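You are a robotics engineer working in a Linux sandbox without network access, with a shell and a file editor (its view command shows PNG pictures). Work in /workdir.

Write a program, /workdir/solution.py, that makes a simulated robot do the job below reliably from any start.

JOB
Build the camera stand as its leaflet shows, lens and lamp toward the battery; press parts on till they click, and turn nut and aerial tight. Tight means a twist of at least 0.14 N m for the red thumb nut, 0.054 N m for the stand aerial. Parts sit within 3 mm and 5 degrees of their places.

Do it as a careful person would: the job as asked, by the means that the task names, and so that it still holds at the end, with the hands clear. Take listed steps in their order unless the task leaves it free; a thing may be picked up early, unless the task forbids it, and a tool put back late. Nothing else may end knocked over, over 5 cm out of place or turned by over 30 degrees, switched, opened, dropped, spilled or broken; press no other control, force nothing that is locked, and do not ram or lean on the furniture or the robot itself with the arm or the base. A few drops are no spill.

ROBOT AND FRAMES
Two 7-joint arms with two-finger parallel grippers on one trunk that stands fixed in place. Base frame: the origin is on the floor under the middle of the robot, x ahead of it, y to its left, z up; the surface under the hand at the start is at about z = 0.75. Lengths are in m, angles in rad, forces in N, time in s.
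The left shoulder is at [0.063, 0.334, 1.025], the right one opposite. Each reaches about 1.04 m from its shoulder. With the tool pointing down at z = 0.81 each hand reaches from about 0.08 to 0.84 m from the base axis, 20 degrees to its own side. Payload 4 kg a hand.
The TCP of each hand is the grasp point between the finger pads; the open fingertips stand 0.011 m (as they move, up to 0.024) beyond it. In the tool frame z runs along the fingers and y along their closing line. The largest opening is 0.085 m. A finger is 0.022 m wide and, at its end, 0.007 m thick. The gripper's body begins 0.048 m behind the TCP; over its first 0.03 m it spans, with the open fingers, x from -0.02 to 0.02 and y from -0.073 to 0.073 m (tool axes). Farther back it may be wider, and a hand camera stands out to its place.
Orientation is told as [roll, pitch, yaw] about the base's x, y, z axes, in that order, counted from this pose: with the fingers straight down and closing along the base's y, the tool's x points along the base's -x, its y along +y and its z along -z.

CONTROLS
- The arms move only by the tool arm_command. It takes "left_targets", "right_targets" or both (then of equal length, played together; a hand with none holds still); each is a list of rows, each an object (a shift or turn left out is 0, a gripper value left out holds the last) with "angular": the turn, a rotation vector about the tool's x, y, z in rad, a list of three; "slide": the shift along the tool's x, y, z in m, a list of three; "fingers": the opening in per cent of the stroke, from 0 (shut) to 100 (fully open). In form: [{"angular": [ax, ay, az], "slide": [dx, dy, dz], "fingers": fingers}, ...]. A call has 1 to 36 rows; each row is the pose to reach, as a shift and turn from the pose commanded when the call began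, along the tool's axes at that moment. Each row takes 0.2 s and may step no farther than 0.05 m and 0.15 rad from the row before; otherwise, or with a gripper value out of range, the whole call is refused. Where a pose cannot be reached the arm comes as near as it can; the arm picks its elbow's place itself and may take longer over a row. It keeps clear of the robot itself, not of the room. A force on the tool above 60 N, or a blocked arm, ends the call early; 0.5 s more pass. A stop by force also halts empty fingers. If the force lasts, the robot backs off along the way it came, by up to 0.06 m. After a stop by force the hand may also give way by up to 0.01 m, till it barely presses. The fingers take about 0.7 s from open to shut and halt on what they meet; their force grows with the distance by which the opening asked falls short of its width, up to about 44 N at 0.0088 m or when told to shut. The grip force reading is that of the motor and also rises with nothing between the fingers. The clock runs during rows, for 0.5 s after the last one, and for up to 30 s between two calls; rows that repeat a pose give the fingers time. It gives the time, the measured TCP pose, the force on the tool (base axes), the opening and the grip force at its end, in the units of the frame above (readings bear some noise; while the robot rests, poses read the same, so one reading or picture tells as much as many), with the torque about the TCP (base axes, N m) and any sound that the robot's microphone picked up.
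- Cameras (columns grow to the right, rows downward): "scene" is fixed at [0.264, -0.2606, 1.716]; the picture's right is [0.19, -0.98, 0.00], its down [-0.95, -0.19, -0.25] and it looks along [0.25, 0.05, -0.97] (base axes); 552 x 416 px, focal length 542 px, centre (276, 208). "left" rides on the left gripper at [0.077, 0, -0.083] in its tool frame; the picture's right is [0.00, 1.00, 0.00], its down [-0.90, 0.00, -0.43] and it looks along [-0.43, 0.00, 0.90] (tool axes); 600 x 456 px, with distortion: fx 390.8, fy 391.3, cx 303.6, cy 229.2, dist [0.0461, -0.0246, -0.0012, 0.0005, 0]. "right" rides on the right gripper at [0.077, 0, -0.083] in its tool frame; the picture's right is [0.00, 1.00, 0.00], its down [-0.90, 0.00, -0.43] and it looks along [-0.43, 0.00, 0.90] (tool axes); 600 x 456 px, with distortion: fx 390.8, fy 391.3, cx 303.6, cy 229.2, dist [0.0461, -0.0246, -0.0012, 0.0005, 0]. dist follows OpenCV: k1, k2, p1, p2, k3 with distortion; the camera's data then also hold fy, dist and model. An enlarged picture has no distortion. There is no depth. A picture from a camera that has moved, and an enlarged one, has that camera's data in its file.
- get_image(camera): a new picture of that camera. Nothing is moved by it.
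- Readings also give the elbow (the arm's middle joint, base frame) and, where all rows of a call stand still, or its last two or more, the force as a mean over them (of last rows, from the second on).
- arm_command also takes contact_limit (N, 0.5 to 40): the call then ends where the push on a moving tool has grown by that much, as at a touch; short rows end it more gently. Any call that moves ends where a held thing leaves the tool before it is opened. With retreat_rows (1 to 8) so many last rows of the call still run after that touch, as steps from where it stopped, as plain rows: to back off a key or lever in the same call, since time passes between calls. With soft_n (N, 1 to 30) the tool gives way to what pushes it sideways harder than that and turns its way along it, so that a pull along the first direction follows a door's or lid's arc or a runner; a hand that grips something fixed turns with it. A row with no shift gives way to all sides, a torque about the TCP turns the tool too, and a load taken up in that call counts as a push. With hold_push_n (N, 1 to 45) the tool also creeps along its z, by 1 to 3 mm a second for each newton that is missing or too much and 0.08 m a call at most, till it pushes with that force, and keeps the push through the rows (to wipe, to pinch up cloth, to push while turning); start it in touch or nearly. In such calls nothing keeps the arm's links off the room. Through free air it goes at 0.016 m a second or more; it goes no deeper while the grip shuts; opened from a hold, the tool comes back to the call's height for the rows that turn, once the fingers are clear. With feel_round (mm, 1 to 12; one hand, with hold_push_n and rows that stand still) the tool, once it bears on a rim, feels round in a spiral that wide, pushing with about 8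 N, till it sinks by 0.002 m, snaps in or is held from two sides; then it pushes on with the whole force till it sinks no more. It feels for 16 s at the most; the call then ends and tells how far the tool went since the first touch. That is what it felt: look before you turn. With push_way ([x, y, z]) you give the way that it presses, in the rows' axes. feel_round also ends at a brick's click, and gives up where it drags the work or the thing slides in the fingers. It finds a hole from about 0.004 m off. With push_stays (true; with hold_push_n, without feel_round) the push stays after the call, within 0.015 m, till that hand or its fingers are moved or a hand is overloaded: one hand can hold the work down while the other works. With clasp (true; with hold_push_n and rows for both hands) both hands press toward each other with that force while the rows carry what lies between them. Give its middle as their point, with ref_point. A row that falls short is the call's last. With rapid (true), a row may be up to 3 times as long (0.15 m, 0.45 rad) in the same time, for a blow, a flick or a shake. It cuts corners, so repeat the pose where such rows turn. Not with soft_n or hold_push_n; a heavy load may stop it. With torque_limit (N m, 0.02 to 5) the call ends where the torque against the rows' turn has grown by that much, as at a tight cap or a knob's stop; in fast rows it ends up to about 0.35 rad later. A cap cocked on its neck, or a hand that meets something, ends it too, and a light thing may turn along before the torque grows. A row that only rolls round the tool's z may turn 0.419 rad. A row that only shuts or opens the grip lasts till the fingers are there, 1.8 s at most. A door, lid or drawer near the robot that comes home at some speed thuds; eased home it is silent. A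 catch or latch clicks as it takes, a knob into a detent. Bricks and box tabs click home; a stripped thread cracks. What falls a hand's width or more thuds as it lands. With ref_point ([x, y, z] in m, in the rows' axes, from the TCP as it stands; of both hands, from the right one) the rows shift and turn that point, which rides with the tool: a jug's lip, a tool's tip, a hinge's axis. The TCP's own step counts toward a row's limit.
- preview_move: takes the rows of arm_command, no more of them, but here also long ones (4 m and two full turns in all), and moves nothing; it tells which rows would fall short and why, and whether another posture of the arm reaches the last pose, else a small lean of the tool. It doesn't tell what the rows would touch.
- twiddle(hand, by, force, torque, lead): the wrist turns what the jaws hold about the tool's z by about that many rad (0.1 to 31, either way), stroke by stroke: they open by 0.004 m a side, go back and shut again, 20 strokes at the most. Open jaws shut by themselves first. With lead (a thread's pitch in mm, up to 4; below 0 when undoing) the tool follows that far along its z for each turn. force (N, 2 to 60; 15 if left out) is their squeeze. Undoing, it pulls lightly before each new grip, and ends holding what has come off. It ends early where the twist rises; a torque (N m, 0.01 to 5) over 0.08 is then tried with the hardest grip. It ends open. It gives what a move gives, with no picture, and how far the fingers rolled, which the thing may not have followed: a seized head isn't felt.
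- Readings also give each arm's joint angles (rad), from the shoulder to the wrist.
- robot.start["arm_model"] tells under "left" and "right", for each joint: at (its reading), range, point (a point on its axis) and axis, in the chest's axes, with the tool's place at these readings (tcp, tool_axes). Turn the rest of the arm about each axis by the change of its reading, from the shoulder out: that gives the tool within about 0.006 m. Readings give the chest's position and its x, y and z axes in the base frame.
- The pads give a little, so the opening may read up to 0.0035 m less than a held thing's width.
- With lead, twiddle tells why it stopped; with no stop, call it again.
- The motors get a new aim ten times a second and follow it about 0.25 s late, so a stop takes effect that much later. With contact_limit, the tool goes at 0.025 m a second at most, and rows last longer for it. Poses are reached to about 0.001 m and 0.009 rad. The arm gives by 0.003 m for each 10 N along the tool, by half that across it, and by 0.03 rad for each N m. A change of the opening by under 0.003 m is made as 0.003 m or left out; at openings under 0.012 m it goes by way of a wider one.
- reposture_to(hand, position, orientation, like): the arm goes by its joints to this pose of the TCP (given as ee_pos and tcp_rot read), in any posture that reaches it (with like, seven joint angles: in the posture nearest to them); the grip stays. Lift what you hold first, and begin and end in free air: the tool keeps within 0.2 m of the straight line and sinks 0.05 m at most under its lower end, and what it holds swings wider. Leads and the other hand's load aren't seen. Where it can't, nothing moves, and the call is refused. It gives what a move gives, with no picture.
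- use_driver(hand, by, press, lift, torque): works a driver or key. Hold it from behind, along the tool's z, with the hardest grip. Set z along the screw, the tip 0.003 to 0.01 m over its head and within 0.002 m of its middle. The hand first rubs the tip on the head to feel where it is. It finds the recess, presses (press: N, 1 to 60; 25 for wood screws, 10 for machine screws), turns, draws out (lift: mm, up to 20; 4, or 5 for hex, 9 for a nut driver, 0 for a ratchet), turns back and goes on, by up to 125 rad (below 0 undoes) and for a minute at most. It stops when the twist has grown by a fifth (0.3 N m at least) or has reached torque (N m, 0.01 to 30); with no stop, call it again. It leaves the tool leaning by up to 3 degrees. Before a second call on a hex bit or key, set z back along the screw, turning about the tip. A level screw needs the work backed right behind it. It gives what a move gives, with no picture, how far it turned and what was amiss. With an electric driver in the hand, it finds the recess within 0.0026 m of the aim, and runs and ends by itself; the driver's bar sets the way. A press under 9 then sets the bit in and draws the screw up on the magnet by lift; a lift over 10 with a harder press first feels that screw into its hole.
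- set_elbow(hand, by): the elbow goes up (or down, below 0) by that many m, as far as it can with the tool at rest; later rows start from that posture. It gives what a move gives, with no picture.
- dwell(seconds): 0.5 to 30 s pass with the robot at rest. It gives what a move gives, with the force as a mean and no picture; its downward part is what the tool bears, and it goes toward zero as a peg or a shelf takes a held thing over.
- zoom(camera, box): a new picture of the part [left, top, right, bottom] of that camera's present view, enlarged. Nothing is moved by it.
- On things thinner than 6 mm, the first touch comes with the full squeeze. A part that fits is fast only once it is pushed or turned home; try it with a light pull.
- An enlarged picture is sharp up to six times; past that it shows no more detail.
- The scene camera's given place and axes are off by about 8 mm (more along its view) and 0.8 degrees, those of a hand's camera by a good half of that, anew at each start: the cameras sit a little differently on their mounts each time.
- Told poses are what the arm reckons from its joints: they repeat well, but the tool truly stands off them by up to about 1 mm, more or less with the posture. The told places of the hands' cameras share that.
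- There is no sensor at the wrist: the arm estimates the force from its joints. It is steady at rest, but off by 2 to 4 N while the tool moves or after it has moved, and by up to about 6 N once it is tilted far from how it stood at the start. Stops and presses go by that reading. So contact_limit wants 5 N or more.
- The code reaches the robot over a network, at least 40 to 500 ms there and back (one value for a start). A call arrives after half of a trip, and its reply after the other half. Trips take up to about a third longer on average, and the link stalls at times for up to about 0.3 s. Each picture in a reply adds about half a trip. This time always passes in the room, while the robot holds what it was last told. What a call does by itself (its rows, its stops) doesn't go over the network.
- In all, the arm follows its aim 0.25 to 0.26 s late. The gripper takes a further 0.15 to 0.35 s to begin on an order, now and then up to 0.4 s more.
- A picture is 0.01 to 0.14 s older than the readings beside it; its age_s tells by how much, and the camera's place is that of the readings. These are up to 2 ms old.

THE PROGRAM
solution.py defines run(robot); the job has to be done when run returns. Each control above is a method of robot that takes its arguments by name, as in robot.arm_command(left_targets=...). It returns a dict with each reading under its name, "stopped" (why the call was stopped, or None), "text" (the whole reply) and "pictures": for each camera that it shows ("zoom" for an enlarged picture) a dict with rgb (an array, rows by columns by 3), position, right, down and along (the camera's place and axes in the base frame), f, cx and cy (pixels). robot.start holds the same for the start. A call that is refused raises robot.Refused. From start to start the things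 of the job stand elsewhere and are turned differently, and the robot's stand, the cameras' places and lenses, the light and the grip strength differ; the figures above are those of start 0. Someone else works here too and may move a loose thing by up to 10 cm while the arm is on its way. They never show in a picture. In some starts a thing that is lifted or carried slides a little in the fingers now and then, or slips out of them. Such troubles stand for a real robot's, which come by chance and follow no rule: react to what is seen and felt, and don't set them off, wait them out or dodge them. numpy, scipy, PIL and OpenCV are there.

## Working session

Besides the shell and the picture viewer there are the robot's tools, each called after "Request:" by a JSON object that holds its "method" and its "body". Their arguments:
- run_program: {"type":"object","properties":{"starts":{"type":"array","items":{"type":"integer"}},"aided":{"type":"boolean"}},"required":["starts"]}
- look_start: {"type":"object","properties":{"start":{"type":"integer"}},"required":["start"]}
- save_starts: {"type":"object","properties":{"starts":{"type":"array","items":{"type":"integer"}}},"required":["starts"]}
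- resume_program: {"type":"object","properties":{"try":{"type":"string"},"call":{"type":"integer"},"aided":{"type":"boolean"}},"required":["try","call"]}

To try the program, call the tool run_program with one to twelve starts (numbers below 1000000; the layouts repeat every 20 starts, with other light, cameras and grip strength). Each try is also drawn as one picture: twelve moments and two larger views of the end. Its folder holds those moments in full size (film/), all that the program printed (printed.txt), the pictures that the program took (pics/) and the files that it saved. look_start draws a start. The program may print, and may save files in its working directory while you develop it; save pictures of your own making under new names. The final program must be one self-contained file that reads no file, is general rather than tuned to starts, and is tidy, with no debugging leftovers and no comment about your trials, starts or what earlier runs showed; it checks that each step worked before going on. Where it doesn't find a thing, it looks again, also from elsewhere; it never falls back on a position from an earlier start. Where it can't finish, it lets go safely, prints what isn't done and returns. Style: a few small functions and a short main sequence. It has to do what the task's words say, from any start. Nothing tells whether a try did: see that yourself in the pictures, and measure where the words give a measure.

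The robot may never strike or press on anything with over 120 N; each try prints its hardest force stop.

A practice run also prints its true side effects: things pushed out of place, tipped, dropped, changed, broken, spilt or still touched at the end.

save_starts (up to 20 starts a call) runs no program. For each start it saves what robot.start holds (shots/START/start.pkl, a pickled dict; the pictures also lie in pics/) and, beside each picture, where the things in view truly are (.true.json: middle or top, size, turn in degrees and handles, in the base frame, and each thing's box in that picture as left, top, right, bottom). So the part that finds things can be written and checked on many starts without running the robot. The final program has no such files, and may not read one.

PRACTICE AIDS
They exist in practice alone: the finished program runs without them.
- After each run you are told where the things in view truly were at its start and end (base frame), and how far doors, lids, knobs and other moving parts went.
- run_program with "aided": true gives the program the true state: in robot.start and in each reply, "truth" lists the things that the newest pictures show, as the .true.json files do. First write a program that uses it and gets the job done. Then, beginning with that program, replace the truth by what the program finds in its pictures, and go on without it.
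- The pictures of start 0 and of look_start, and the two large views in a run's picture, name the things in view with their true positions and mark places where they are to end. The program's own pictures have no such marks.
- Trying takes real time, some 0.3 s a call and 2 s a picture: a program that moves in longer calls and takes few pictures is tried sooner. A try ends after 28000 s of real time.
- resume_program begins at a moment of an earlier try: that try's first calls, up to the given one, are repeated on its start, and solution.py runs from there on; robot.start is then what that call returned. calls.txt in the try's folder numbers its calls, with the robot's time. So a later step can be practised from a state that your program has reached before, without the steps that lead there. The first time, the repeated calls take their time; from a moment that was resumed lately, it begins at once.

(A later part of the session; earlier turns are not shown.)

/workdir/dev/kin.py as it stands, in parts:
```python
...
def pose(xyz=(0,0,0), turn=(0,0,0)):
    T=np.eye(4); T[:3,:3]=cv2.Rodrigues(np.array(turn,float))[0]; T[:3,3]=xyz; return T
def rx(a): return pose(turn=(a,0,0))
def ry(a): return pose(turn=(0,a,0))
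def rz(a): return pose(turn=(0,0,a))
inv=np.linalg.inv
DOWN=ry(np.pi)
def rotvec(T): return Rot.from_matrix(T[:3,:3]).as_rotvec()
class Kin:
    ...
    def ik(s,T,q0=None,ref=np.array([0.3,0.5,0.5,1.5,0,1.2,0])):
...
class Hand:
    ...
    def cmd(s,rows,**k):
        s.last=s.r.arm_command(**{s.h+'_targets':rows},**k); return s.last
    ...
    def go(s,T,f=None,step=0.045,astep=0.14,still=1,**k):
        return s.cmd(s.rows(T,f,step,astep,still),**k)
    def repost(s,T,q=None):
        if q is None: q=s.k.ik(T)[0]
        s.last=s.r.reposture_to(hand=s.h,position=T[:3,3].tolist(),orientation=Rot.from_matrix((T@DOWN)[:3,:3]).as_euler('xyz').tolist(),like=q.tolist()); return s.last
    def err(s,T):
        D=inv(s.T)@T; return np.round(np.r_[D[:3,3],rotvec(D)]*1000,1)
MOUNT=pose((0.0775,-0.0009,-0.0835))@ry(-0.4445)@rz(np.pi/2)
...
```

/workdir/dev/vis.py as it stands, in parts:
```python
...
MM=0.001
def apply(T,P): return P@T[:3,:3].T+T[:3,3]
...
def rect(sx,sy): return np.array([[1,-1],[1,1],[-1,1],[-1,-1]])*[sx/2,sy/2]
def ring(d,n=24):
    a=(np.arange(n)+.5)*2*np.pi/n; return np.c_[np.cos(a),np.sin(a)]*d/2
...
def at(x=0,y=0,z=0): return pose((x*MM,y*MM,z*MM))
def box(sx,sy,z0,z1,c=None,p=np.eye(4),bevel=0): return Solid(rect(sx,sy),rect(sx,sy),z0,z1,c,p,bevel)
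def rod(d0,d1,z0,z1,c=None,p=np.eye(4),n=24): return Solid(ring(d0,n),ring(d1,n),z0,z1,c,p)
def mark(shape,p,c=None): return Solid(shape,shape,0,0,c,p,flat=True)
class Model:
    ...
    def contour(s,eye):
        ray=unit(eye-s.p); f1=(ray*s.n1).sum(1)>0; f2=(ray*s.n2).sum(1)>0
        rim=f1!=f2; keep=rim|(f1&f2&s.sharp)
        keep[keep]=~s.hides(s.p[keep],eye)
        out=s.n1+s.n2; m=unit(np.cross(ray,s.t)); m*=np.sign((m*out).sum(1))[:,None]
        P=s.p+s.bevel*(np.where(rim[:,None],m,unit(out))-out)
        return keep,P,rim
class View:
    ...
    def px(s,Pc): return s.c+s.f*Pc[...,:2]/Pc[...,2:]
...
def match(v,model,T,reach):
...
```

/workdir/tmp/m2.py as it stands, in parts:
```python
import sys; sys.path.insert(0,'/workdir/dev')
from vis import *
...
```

View /workdir/tmp/b.png

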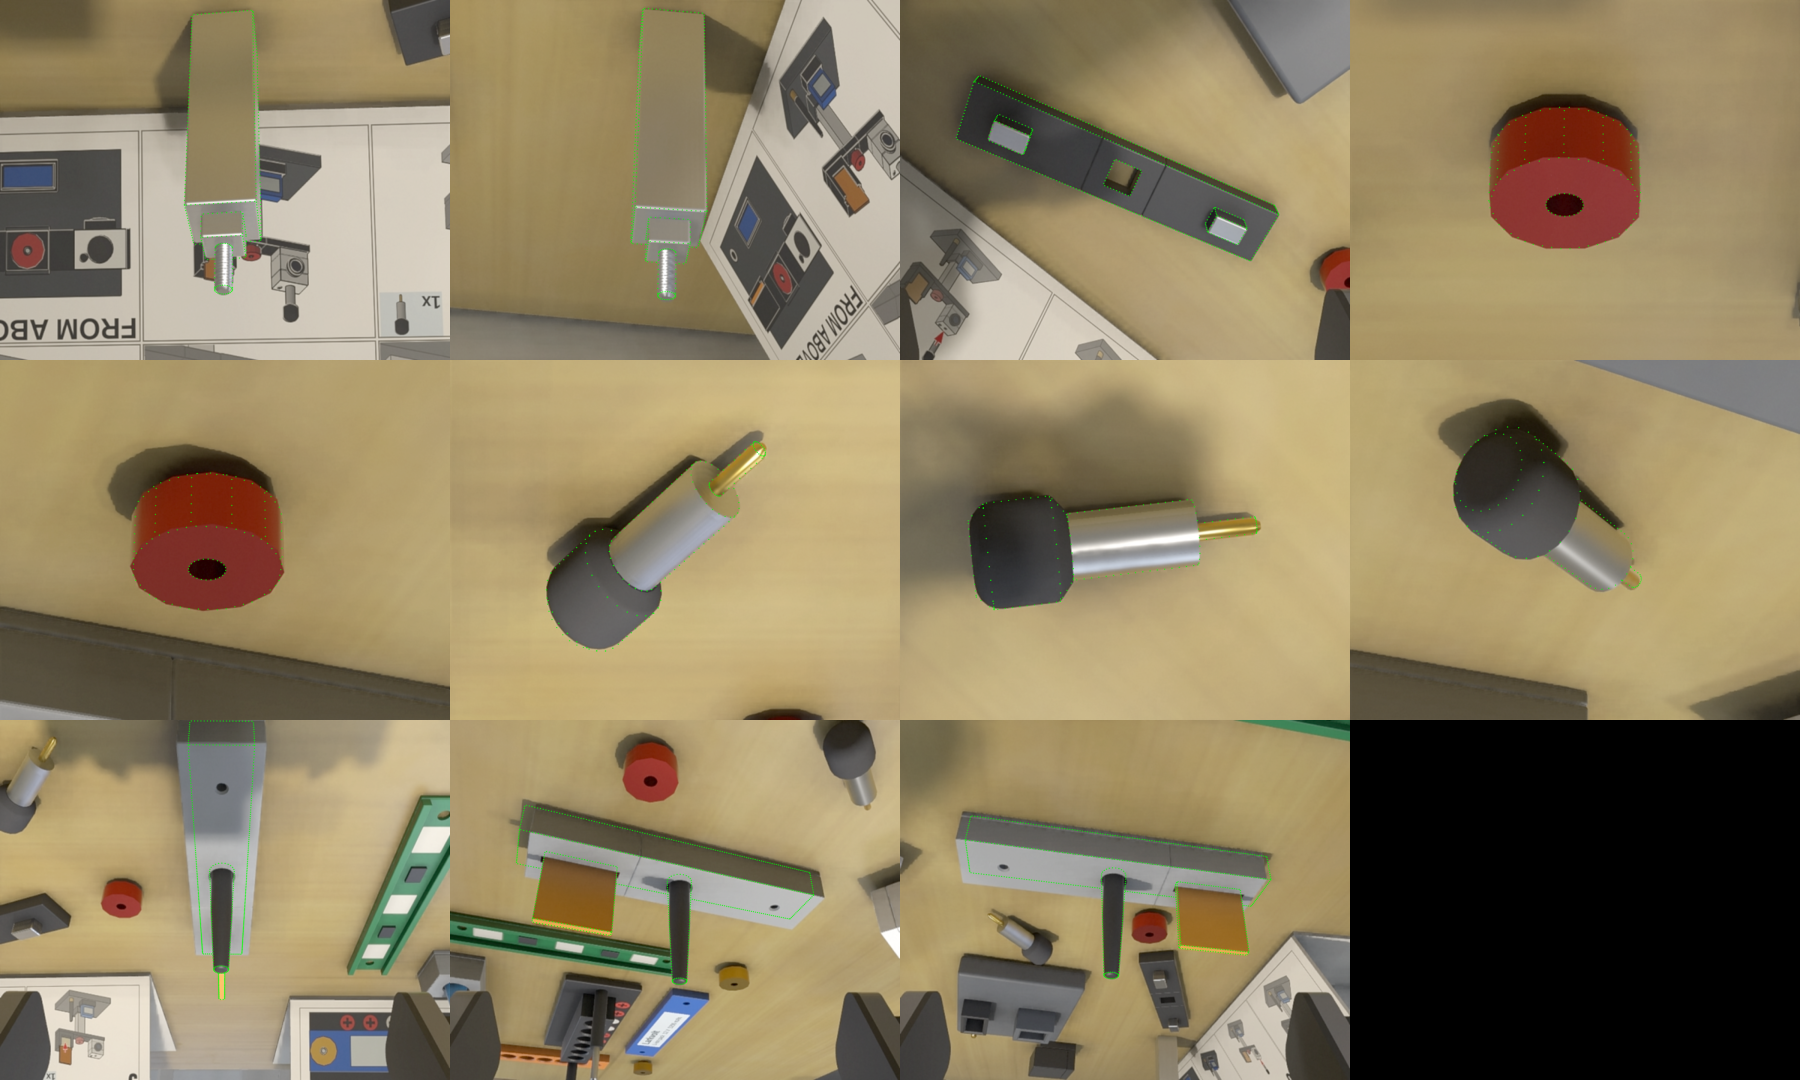

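```bash
cd /workdir
cat >> dev/vis.py <<'E'
def fit(views,model,T,F=None,sig=(20,20,.01,.01,.01,300),reaches=(4,3,2,1.5,1,.7,.7)):
    if F is None: F=pose(T[:3,3])
    x=np.zeros(6); T0=T; W0=np.diag(1/np.array(sig,float)**2)*0.2
    for reach in reaches:
        Js=[];rs=[];ss=[]
        for v in views:
            a=match(v,model,T,reach*MM)
            if a is None: continue
            C=inv(v.cam)@T; P=model.contour(inv(C)[:3,3])[1][a[0]]; Pc=apply(C,P); n=a[2]
            g=np.c_[n,-(n*Pc[:,:2]).sum(1)/Pc[:,2]]*v.f/Pc[:,2:]/a[4]
            CF=inv(v.cam)@F; gF=g@CF[:3,:3]; PF=apply(inv(CF),Pc)
            Js.append(np.c_[gF,np.cross(PF,gF)]); rs.append(((v.px(Pc)-a[1])*n).sum(1)/a[4]/MM); ss.append(a[3])
        J=np.vstack(Js); r=np.concatenate(rs); st=np.concatenate(ss); d=np.zeros(6)
        for it in range(5):
            w=(st/(st+0.1))**2/(1+((r+J@d)/(reach/3))**2)**2
            d=-np.linalg.solve(J.T@(J*w[:,None])+W0,J.T@(w*r)+W0@x)
        x+=d; T=F@pose(x[:3]*MM,x[3:]*MM)@inv(F)@T0
    return T,(w>0.15).mean()
E
cat > dev/exp.py <<'E'
D=np.radians; FR=rx(np.pi/2)
View.eye=pose(np.array([2.9862,0.3529,2.5936])*MM,np.array([-3.7804,-0.9696,-2.6369])*MM)
M={'foot':Model([box(150,110,1.2,20,bevel=3),box(36,36,20,39.7,p=at(0,20),bevel=.5),mark(rect(27.5,27.5),at(0,20,39.7)),box(48.8,24.8,20,35.7,p=at(0,-36),bevel=.5),mark(rect(43.5,19.6),at(0,-36,35.7)),rod(5.6,5.6,20,27.3,p=at(58,-36))]),
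 'battery':Model([box(40,16,0,48,bevel=1),mark(rect(32,20.4),at(0,-8,31.8)@FR)]),
 'lamp':Model([box(50,26,10,52,bevel=1),box(50,32,0,10,p=at(0,-3),bevel=.7)]),
 'camera':Model([box(42,30,0,10,bevel=.7),box(42,30,10,32,bevel=.7),box(42,30,32,48,bevel=.7),mark(ring(6.4),at(0,0,48)),mark(ring(6.7),at(13,6,48))]),
 'column':Model([box(24,24,0,85,bevel=.7),box(14,14,85,94,bevel=.5),rod(6,6,94,109)]),
 'bridge':Model([box(164,30,0,9.5,bevel=.7),mark(rect(14.7,14.7),at(0,0,9.5))]+[box(17.6,10.4,9.5,18.3,p=at(k*58),bevel=.7) for k in (1,-1)]),
}
P={'foot':at(494.2,-307.5,750)@rz(-1.6772),'battery':at(358.3,-414.9,758)@rz(D(37.8))@rx(-np.pi/2)@at(0,0,-24),
 'lamp':at(540.3,-476,766)@rz(D(-96.9))@rx(np.pi/2)@at(0,3,-26),'camera':at(396.7,-103.4,772)@rz(D(-34.2))@rx(np.pi/2)@at(0,0,-24),
 'column':at(677.6,-410.8,750)@rz(D(-84.6)),'bridge':at(640.7,-267.6,750)@rz(D(-68.3)),'nut':at(592.8,-142.3,750)@rz(D(-14.9)),
 'mic':at(496.4,-173.7,758)@rz(D(-40.6))@ry(D(82))@at(0,0,-30),'aerial':at(554.7,-75.1,754),'filter':at(614.7,-75.1,754)}
LOG=[]
def up(T,d): return pose((0,0,d))@T
def say(a,tag):
    r=a.last; ex={k:v for k,v in r.items() if not k.startswith(('left','right','chest','text','pictures','t','stopped'))}
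    print(tag,'t',r['t'],'z',r['right_ee_pos'],'F',r['right_ft_force'],'M',r['right_torque'],'w',r['right_gripper_width'],r['right_finger_force'],r['stopped'] or '',ex or '')
def travel(a,T,z=0.97):
    if a.T[2,3]<z-0.01: a.go(up(a.T,z-a.T[2,3]))
    U=up(T,max(0,z-T[2,3])); a.repost(U); a.go(T,still=2)
    if np.abs(a.err(T)).max()>12: print('short',a.err(T),a.q)
def best(a,Gs,f):
    return max(Gs,key=lambda G:min(a.k.ik(T)[2] for T in f(G)))
def zoom(a,pts,tag,m=12):
    cam=a.T@MOUNT@View.eye; Pc=apply(inv(cam),pts); uv=np.array([303.6,229.2])+391*Pc[:,:2]/Pc[:,2:]
    lo=np.clip(uv.min(0)-m,0,[600,456]); hi=np.clip(uv.max(0)+m,0,[600,456])
    pic=a.r.zoom(camera='right',box=[int(lo[0]),int(lo[1]),int(hi[0]),int(hi[1])])['pictures']['zoom']
    LOG.append((tag,pic,a.T)); pickle.dump(LOG,open('views.pkl','wb')); return View(pic)
def see(a,n,T,**k):
    v=zoom(a,apply(T,M[n].p),n); T2,s=fit([v],M[n],T,**k); Dl=inv(T)@T2
    print(' see',n,(Dl[:3,3]*1000).round(1),(rotvec(Dl)*1000).round(0),round(s,2)); return T2
def pct(w): return float(np.clip(w/85*100,0,100))
def pick(a,T,w):
    travel(a,up(T,0.06)); a.cmd([{'fingers':pct(w+20)}])
    a.go(T,contact_limit=8); say(a,'at grasp'); a.cmd([{'fingers':0}]); a.cmd([{},{}]); say(a,'gripped')
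def flip(a,n,g,w,spot,side):
    # side: +1 if the part's +y faces up
    c=[]
    for G in (at(*g)@rz(side*np.pi/2)@ry(D(58))@DOWN,at(*g)@rz(-side*np.pi/2)@ry(D(-32))@DOWN):
        for yaw in range(0,360,30):
            U=at(*spot,750)@rz(D(yaw)); c.append((min(a.k.ik(P[n]@G)[2],a.k.ik(U@G)[2]),G,U))
    m,G,U=max(c,key=lambda x:x[0]); print('flip margin',m,(P[n]@G)[:3,2],(U@G)[:3,2])
    pick(a,P[n]@G,w); G=inv(P[n])@a.T
    travel(a,up(U@G,0.02)); T=see(a,n,a.T@inv(G),F=a.T,sig=(3,1,3,5,100,5)); G=inv(T)@a.T
    a.go(up(U@G,0.004)); a.go(up(U@G,-0.004),step=0.002,contact_limit=6); say(a,'down'); print(a.err(U@G))
    a.cmd([{'fingers':pct(w+20)}]); a.go(a.T@pose((0,0,-0.05))); P[n]=U
E
cat dev/kin.py > solution.py; tail -n +2 dev/vis.py >> solution.py; cat dev/exp.py >> solution.py; cat >> solution.py <<'E'
def run(robot):
    a=Hand(robot,'right'); l=Hand(robot,'left')
    l.go(pose((0.35,0.45,1.1))@DOWN)
    flip(a,'battery',(0,0,34),40,(360,-330),-1)
    G=best(a,[at(0,0,46)@rz(k*np.pi/2)@DOWN for k in (0,2)],lambda G:[P['battery']@G,P['foot']@G])
    a.cmd([{'fingers':100}]); travel(a,up(P['battery']@G,0.08)); P['battery']=see(a,'battery',P['battery'])
    pick(a,P['battery']@G,16); G=inv(P['battery'])@a.T
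    goal=P['foot']@at(0,-36,20)
    travel(a,up(goal@G,0.03)); P['foot']=see(a,'foot',P['foot']); goal=P['foot']@at(0,-36,20)
    T=see(a,'battery',a.T@inv(G),F=a.T,sig=(3,1,3,5,100,5)); G=inv(T)@a.T
    a.go(up(goal@G,0.02)); print(a.err(up(goal@G,0.02))); a.go(up(goal@G,-0.004),step=0.003,contact_limit=8); say(a,'touch'); print(a.err(goal@G))
    for n in (10,20,30,40):
        a.cmd([{}]*5,hold_push_n=n); say(a,'push'); print(a.err(goal@G))
    print(a.last['text'])
    a.cmd([{'fingers':50}]); say(a,'open'); a.go(up(a.T,0.08)); see(a,'battery',goal,sig=(3,3,3,5,5,50))
    a.cmd([{'fingers':100}])
    flip(a,'lamp',(0,0,36),50,(400,-480),1)
    a.cmd([{'fingers':100}])
    for yaw,t in ((0,0.1),(0.7,-0.4),(1.57,-0.6),(2.5,-0.3),(1.57,0.4)):
        R=P['lamp']@rz(yaw)@ry(t)@DOWN; R[:3,3]=0; T=R.copy(); T[:3,3]=apply(P['lamp'],np.array([0,0,0.03]))-(R@MOUNT@[0,0,0.24,1])[:3]
        if a.k.ik(T)[2]>0.05: travel(a,T); zoom(a,apply(P['lamp'],M['lamp'].p),'lampview')
    print(P['lamp'])
E
```

```text
(no output)
```

Request:
{"method": "run_program", "body": {"starts": [0]}}

```text
start 0: the program crashed; ended at 29 s after 9 calls; force stops 0; side effects: none; picture: runs/010_start0/film.png
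truly, at the start (base frame, m): stand foot middle [0.495, -0.308, 0.77], turned -96.0 degrees; stand bridge middle [0.641, -0.268, 0.759], turned -68.0 degrees; lamp filter middle [0.615, -0.075, 0.781], turned 0.0 degrees; stand battery middle [0.359, -0.415, 0.758], turned -142.0 degrees; stand aerial middle [0.555, -0.075, 0.791], turned -90.0 degrees; stand column middle [0.678, -0.412, 0.805], turned -85.0 degrees; red thumb nut middle [0.593, -0.142, 0.757], turned -15.0 degrees; stand camera middle [0.397, -0.103, 0.768], turned -34.0 degrees; stand lamp middle [0.541, -0.476, 0.766], turned -97.0 degrees; plug-in microphone middle [0.497, -0.174, 0.758], turned -171.0 degrees; thumb nut middle [0.46, 0.05, 0.757], turned -90.0 degrees; pack cover middle [0.48, 0.2, 0.754], turned -90.0 degrees; contact board middle [0.605, 0.05, 0.754], turned 0.0 degrees; pack base middle [0.565, 0.2, 0.8], turned -90.0 degrees; battery cell middle [0.69, 0.119, 0.786], turned -90.0 degrees; battery cell middle [0.69, 0.152, 0.786], turned -90.0 degrees
truly, at the end (base frame, m): stand foot middle [0.495, -0.308, 0.77], turned -96.0 degrees; stand bridge middle [0.641, -0.268, 0.759], turned -68.0 degrees; lamp filter middle [0.615, -0.075, 0.781], turned 0.0 degrees; stand battery middle [0.359, -0.415, 0.758], turned -142.0 degrees; stand aerial middle [0.555, -0.075, 0.791], turned -90.0 degrees; stand column middle [0.678, -0.412, 0.805], turned -85.0 degrees; red thumb nut middle [0.593, -0.142, 0.757], turned -15.0 degrees; stand camera middle [0.397, -0.103, 0.768], turned -34.0 degrees; stand lamp middle [0.541, -0.476, 0.766], turned -97.0 degrees; plug-in microphone middle [0.497, -0.174, 0.758], turned -171.0 degrees; cell spacer middle [0.605, 0.35, 0.755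], turned 0.0 degrees; pack cover middle [0.48, 0.2, 0.754], turned -90.0 degrees
flip margin 0.0 [ 0.3248 -0.4187 -0.848 ] [-0.848   0.     -0.5299]
short [36.1  0.1 56.6 -5.9 -1.5  1.8] [-1.955 -0.445 -1.819  2.529 -0.04   0.124  2.297]
at grasp t 24.6 z [0.354, -0.4064, 0.8804] F [-1.5, 0.4, -0.2] M [0.02, -0.3, 0.02] w 0.0605 0.0  
gripped t 27.2 z [0.3539, -0.4064, 0.8804] F [-1.6, 0.5, -0.2] M [0.0, -0.31, 0.02] w 0.0 35.3  
Traceback (most recent call last):
  File "solution.py", line 239, in run
    flip(a,'battery',(0,0,34),40,(360,-330),-1)
    ~~~~^^^^^^^^^^^^^^^^^^^^^^^^^^^^^^^^^^^^^^^
  File "solution.py", line 233, in flip
    travel(a,up(U@G,0.02)); T=see(a,n,a.T@inv(G),F=a.T,sig=(3,1,3,5,100,5)); G=inv(T)@a.T
    ~~~~~~^^^^^^^^^^^^^^^^
  File "solution.py", line 209, in travel
    U=up(T,max(0,z-T[2,3])); a.repost(U); a.go(T,still=2)
                             ~~~~~~~~^^^
  File "solution.py", line 57, in repost
    s.last=s.r.reposture_to(hand=s.h,position=T[:3,3].tolist(),orientation=Rot.from_matrix((T@DOWN)[:3,:3]).as_euler('xyz').tolist(),like=q.tolist()); return s.last
           ~~~~~~~~~~~~~~~~^^^^^^^^^^^^^^^^^^^^^^^^^^^^^^^^^^^^^^^^^^^^^^^^^^^^^^^^^^^^^^^^^^^^^^^^^^^^^^^^^^^^^^^^^^^^^^^^^^^^^^^^^^^^^^^^^^^^^^^^^^
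Refused: it found no way there; nothing moved
```

```bash
cd /workdir; cat dev/kin.py > solution.py; cat >> solution.py <<'E'
def run(robot):
    a=Hand(robot,'right'); l=Hand(robot,'left'); out=[]
    l.go(pose((0.42,0.15,1.15))@rz(-np.pi/2)@ry(-1.1)@DOWN); print(l.T,l.q)
    for yaw,f in ((3.14,100),(1.57,100),(1.57,35)):
        T=pose((0.42,-0.3,1.0))@rz(yaw)@DOWN; a.repost(T); a.go(T,f=f,still=5)
        out.append((robot.zoom(camera='left',box=[150,20,450,330])['pictures']['zoom'],a.T,a.last['right_gripper_width']))
    pickle.dump(out,open('views.pkl','wb'))
E
```

```text
(no output)
```

Request:
{"method": "run_program", "body": {"starts": [0]}}

```text
start 0: the program ran to its end; ended at 27 s after 10 calls; force stops 0; side effects: none; picture: runs/011_start0/film.png
truly, at the start (base frame, m): stand foot middle [0.495, -0.308, 0.77], turned -96.0 degrees; stand bridge middle [0.641, -0.268, 0.759], turned -68.0 degrees; lamp filter middle [0.615, -0.075, 0.781], turned 0.0 degrees; stand battery middle [0.359, -0.415, 0.758], turned -142.0 degrees; stand aerial middle [0.555, -0.075, 0.791], turned -90.0 degrees; stand column middle [0.678, -0.412, 0.805], turned -85.0 degrees; red thumb nut middle [0.593, -0.142, 0.757], turned -15.0 degrees; stand camera middle [0.397, -0.103, 0.768], turned -34.0 degrees; stand lamp middle [0.541, -0.476, 0.766], turned -97.0 degrees; plug-in microphone middle [0.497, -0.174, 0.758], turned -171.0 degrees; thumb nut middle [0.46, 0.05, 0.757], turned -90.0 degrees; pack cover middle [0.48, 0.2, 0.754], turned -90.0 degrees; contact board middle [0.605, 0.05, 0.754], turned 0.0 degrees; pack base middle [0.565, 0.2, 0.8], turned -90.0 degrees; battery cell middle [0.69, 0.119, 0.786], turned -90.0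 degrees; battery cell middle [0.69, 0.152, 0.786], turned -90.0 degrees
truly, at the end (base frame, m): stand foot middle [0.495, -0.308, 0.77], turned -96.0 degrees; stand bridge middle [0.641, -0.268, 0.759], turned -68.0 degrees; lamp filter middle [0.615, -0.075, 0.781], turned 0.0 degrees; stand battery middle [0.359, -0.415, 0.758], turned -142.0 degrees; stand aerial middle [0.555, -0.075, 0.791], turned -90.0 degrees; stand column middle [0.678, -0.412, 0.805], turned -85.0 degrees; red thumb nut middle [0.593, -0.142, 0.757], turned -15.0 degrees; stand camera middle [0.397, -0.103, 0.768], turned -34.0 degrees; stand lamp middle [0.541, -0.476, 0.766], turned -97.0 degrees; plug-in microphone middle [0.497, -0.174, 0.758], turned -171.0 degrees; pack cover middle [0.48, 0.2, 0.754], turned -90.0 degrees; thumb nut middle [0.46, 0.05, 0.757], turned -90.0 degrees; pack base middle [0.565, 0.2, 0.8], turned -90.0 degrees; camera stand leaflet middle [0.811, -0.345, 0.883], turned -88.0 degrees
[[-0.0022  1.      0.0003  0.4197]
 [ 0.4491  0.0012 -0.8935  0.1502]
 [-0.8935 -0.0018 -0.4491  1.1491]
 [ 0.      0.      0.      1.    ]] [-0.356  1.676 -2.948  1.826  1.223  1.806  3.061]
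```

```bash
cd /workdir; cat > tmp/h.py <<'E'
import sys; sys.path.insert(0,'/workdir/dev')
from vis import *
ims=[]
for pic,T,w in pickle.load(open('/workdir/runs/011_start0/views.pkl','rb')):
    v=View(pic); ax=0 if abs(T[0,0])>0.7 else 1
    a,z=np.meshgrid(np.arange(-120,121,0.5),np.arange(-260,41,0.5)); P=np.zeros(a.shape+(3,)); P[...,ax]=a*MM; P[...,2]=z*MM
    uv=v.px(apply(inv(v.cam)@T,P)).astype(np.float32)
    im=cv2.remap((255*(v.rgb/255.)**0.6).astype(np.uint8),uv[...,0],uv[...,1],cv2.INTER_LINEAR)
    for k in range(-120,121,20): im[:,(k+120)*2,1]=160 if k else 255; cv2.putText(im,str(k),((k+120)*2-10,598),0,0.35,(255,255,0))
    for k in range(-260,41,20): im[(k+260)*2,:,1]=160 if k else 255; cv2.putText(im,str(k),(0,(k+260)*2),0,0.35,(255,255,0))
    ims.append(im)
cv2.imwrite('/workdir/tmp/a.png',np.hstack(ims)[...,::-1])
E
python3 tmp/h.py
```

```text
(no output)
```

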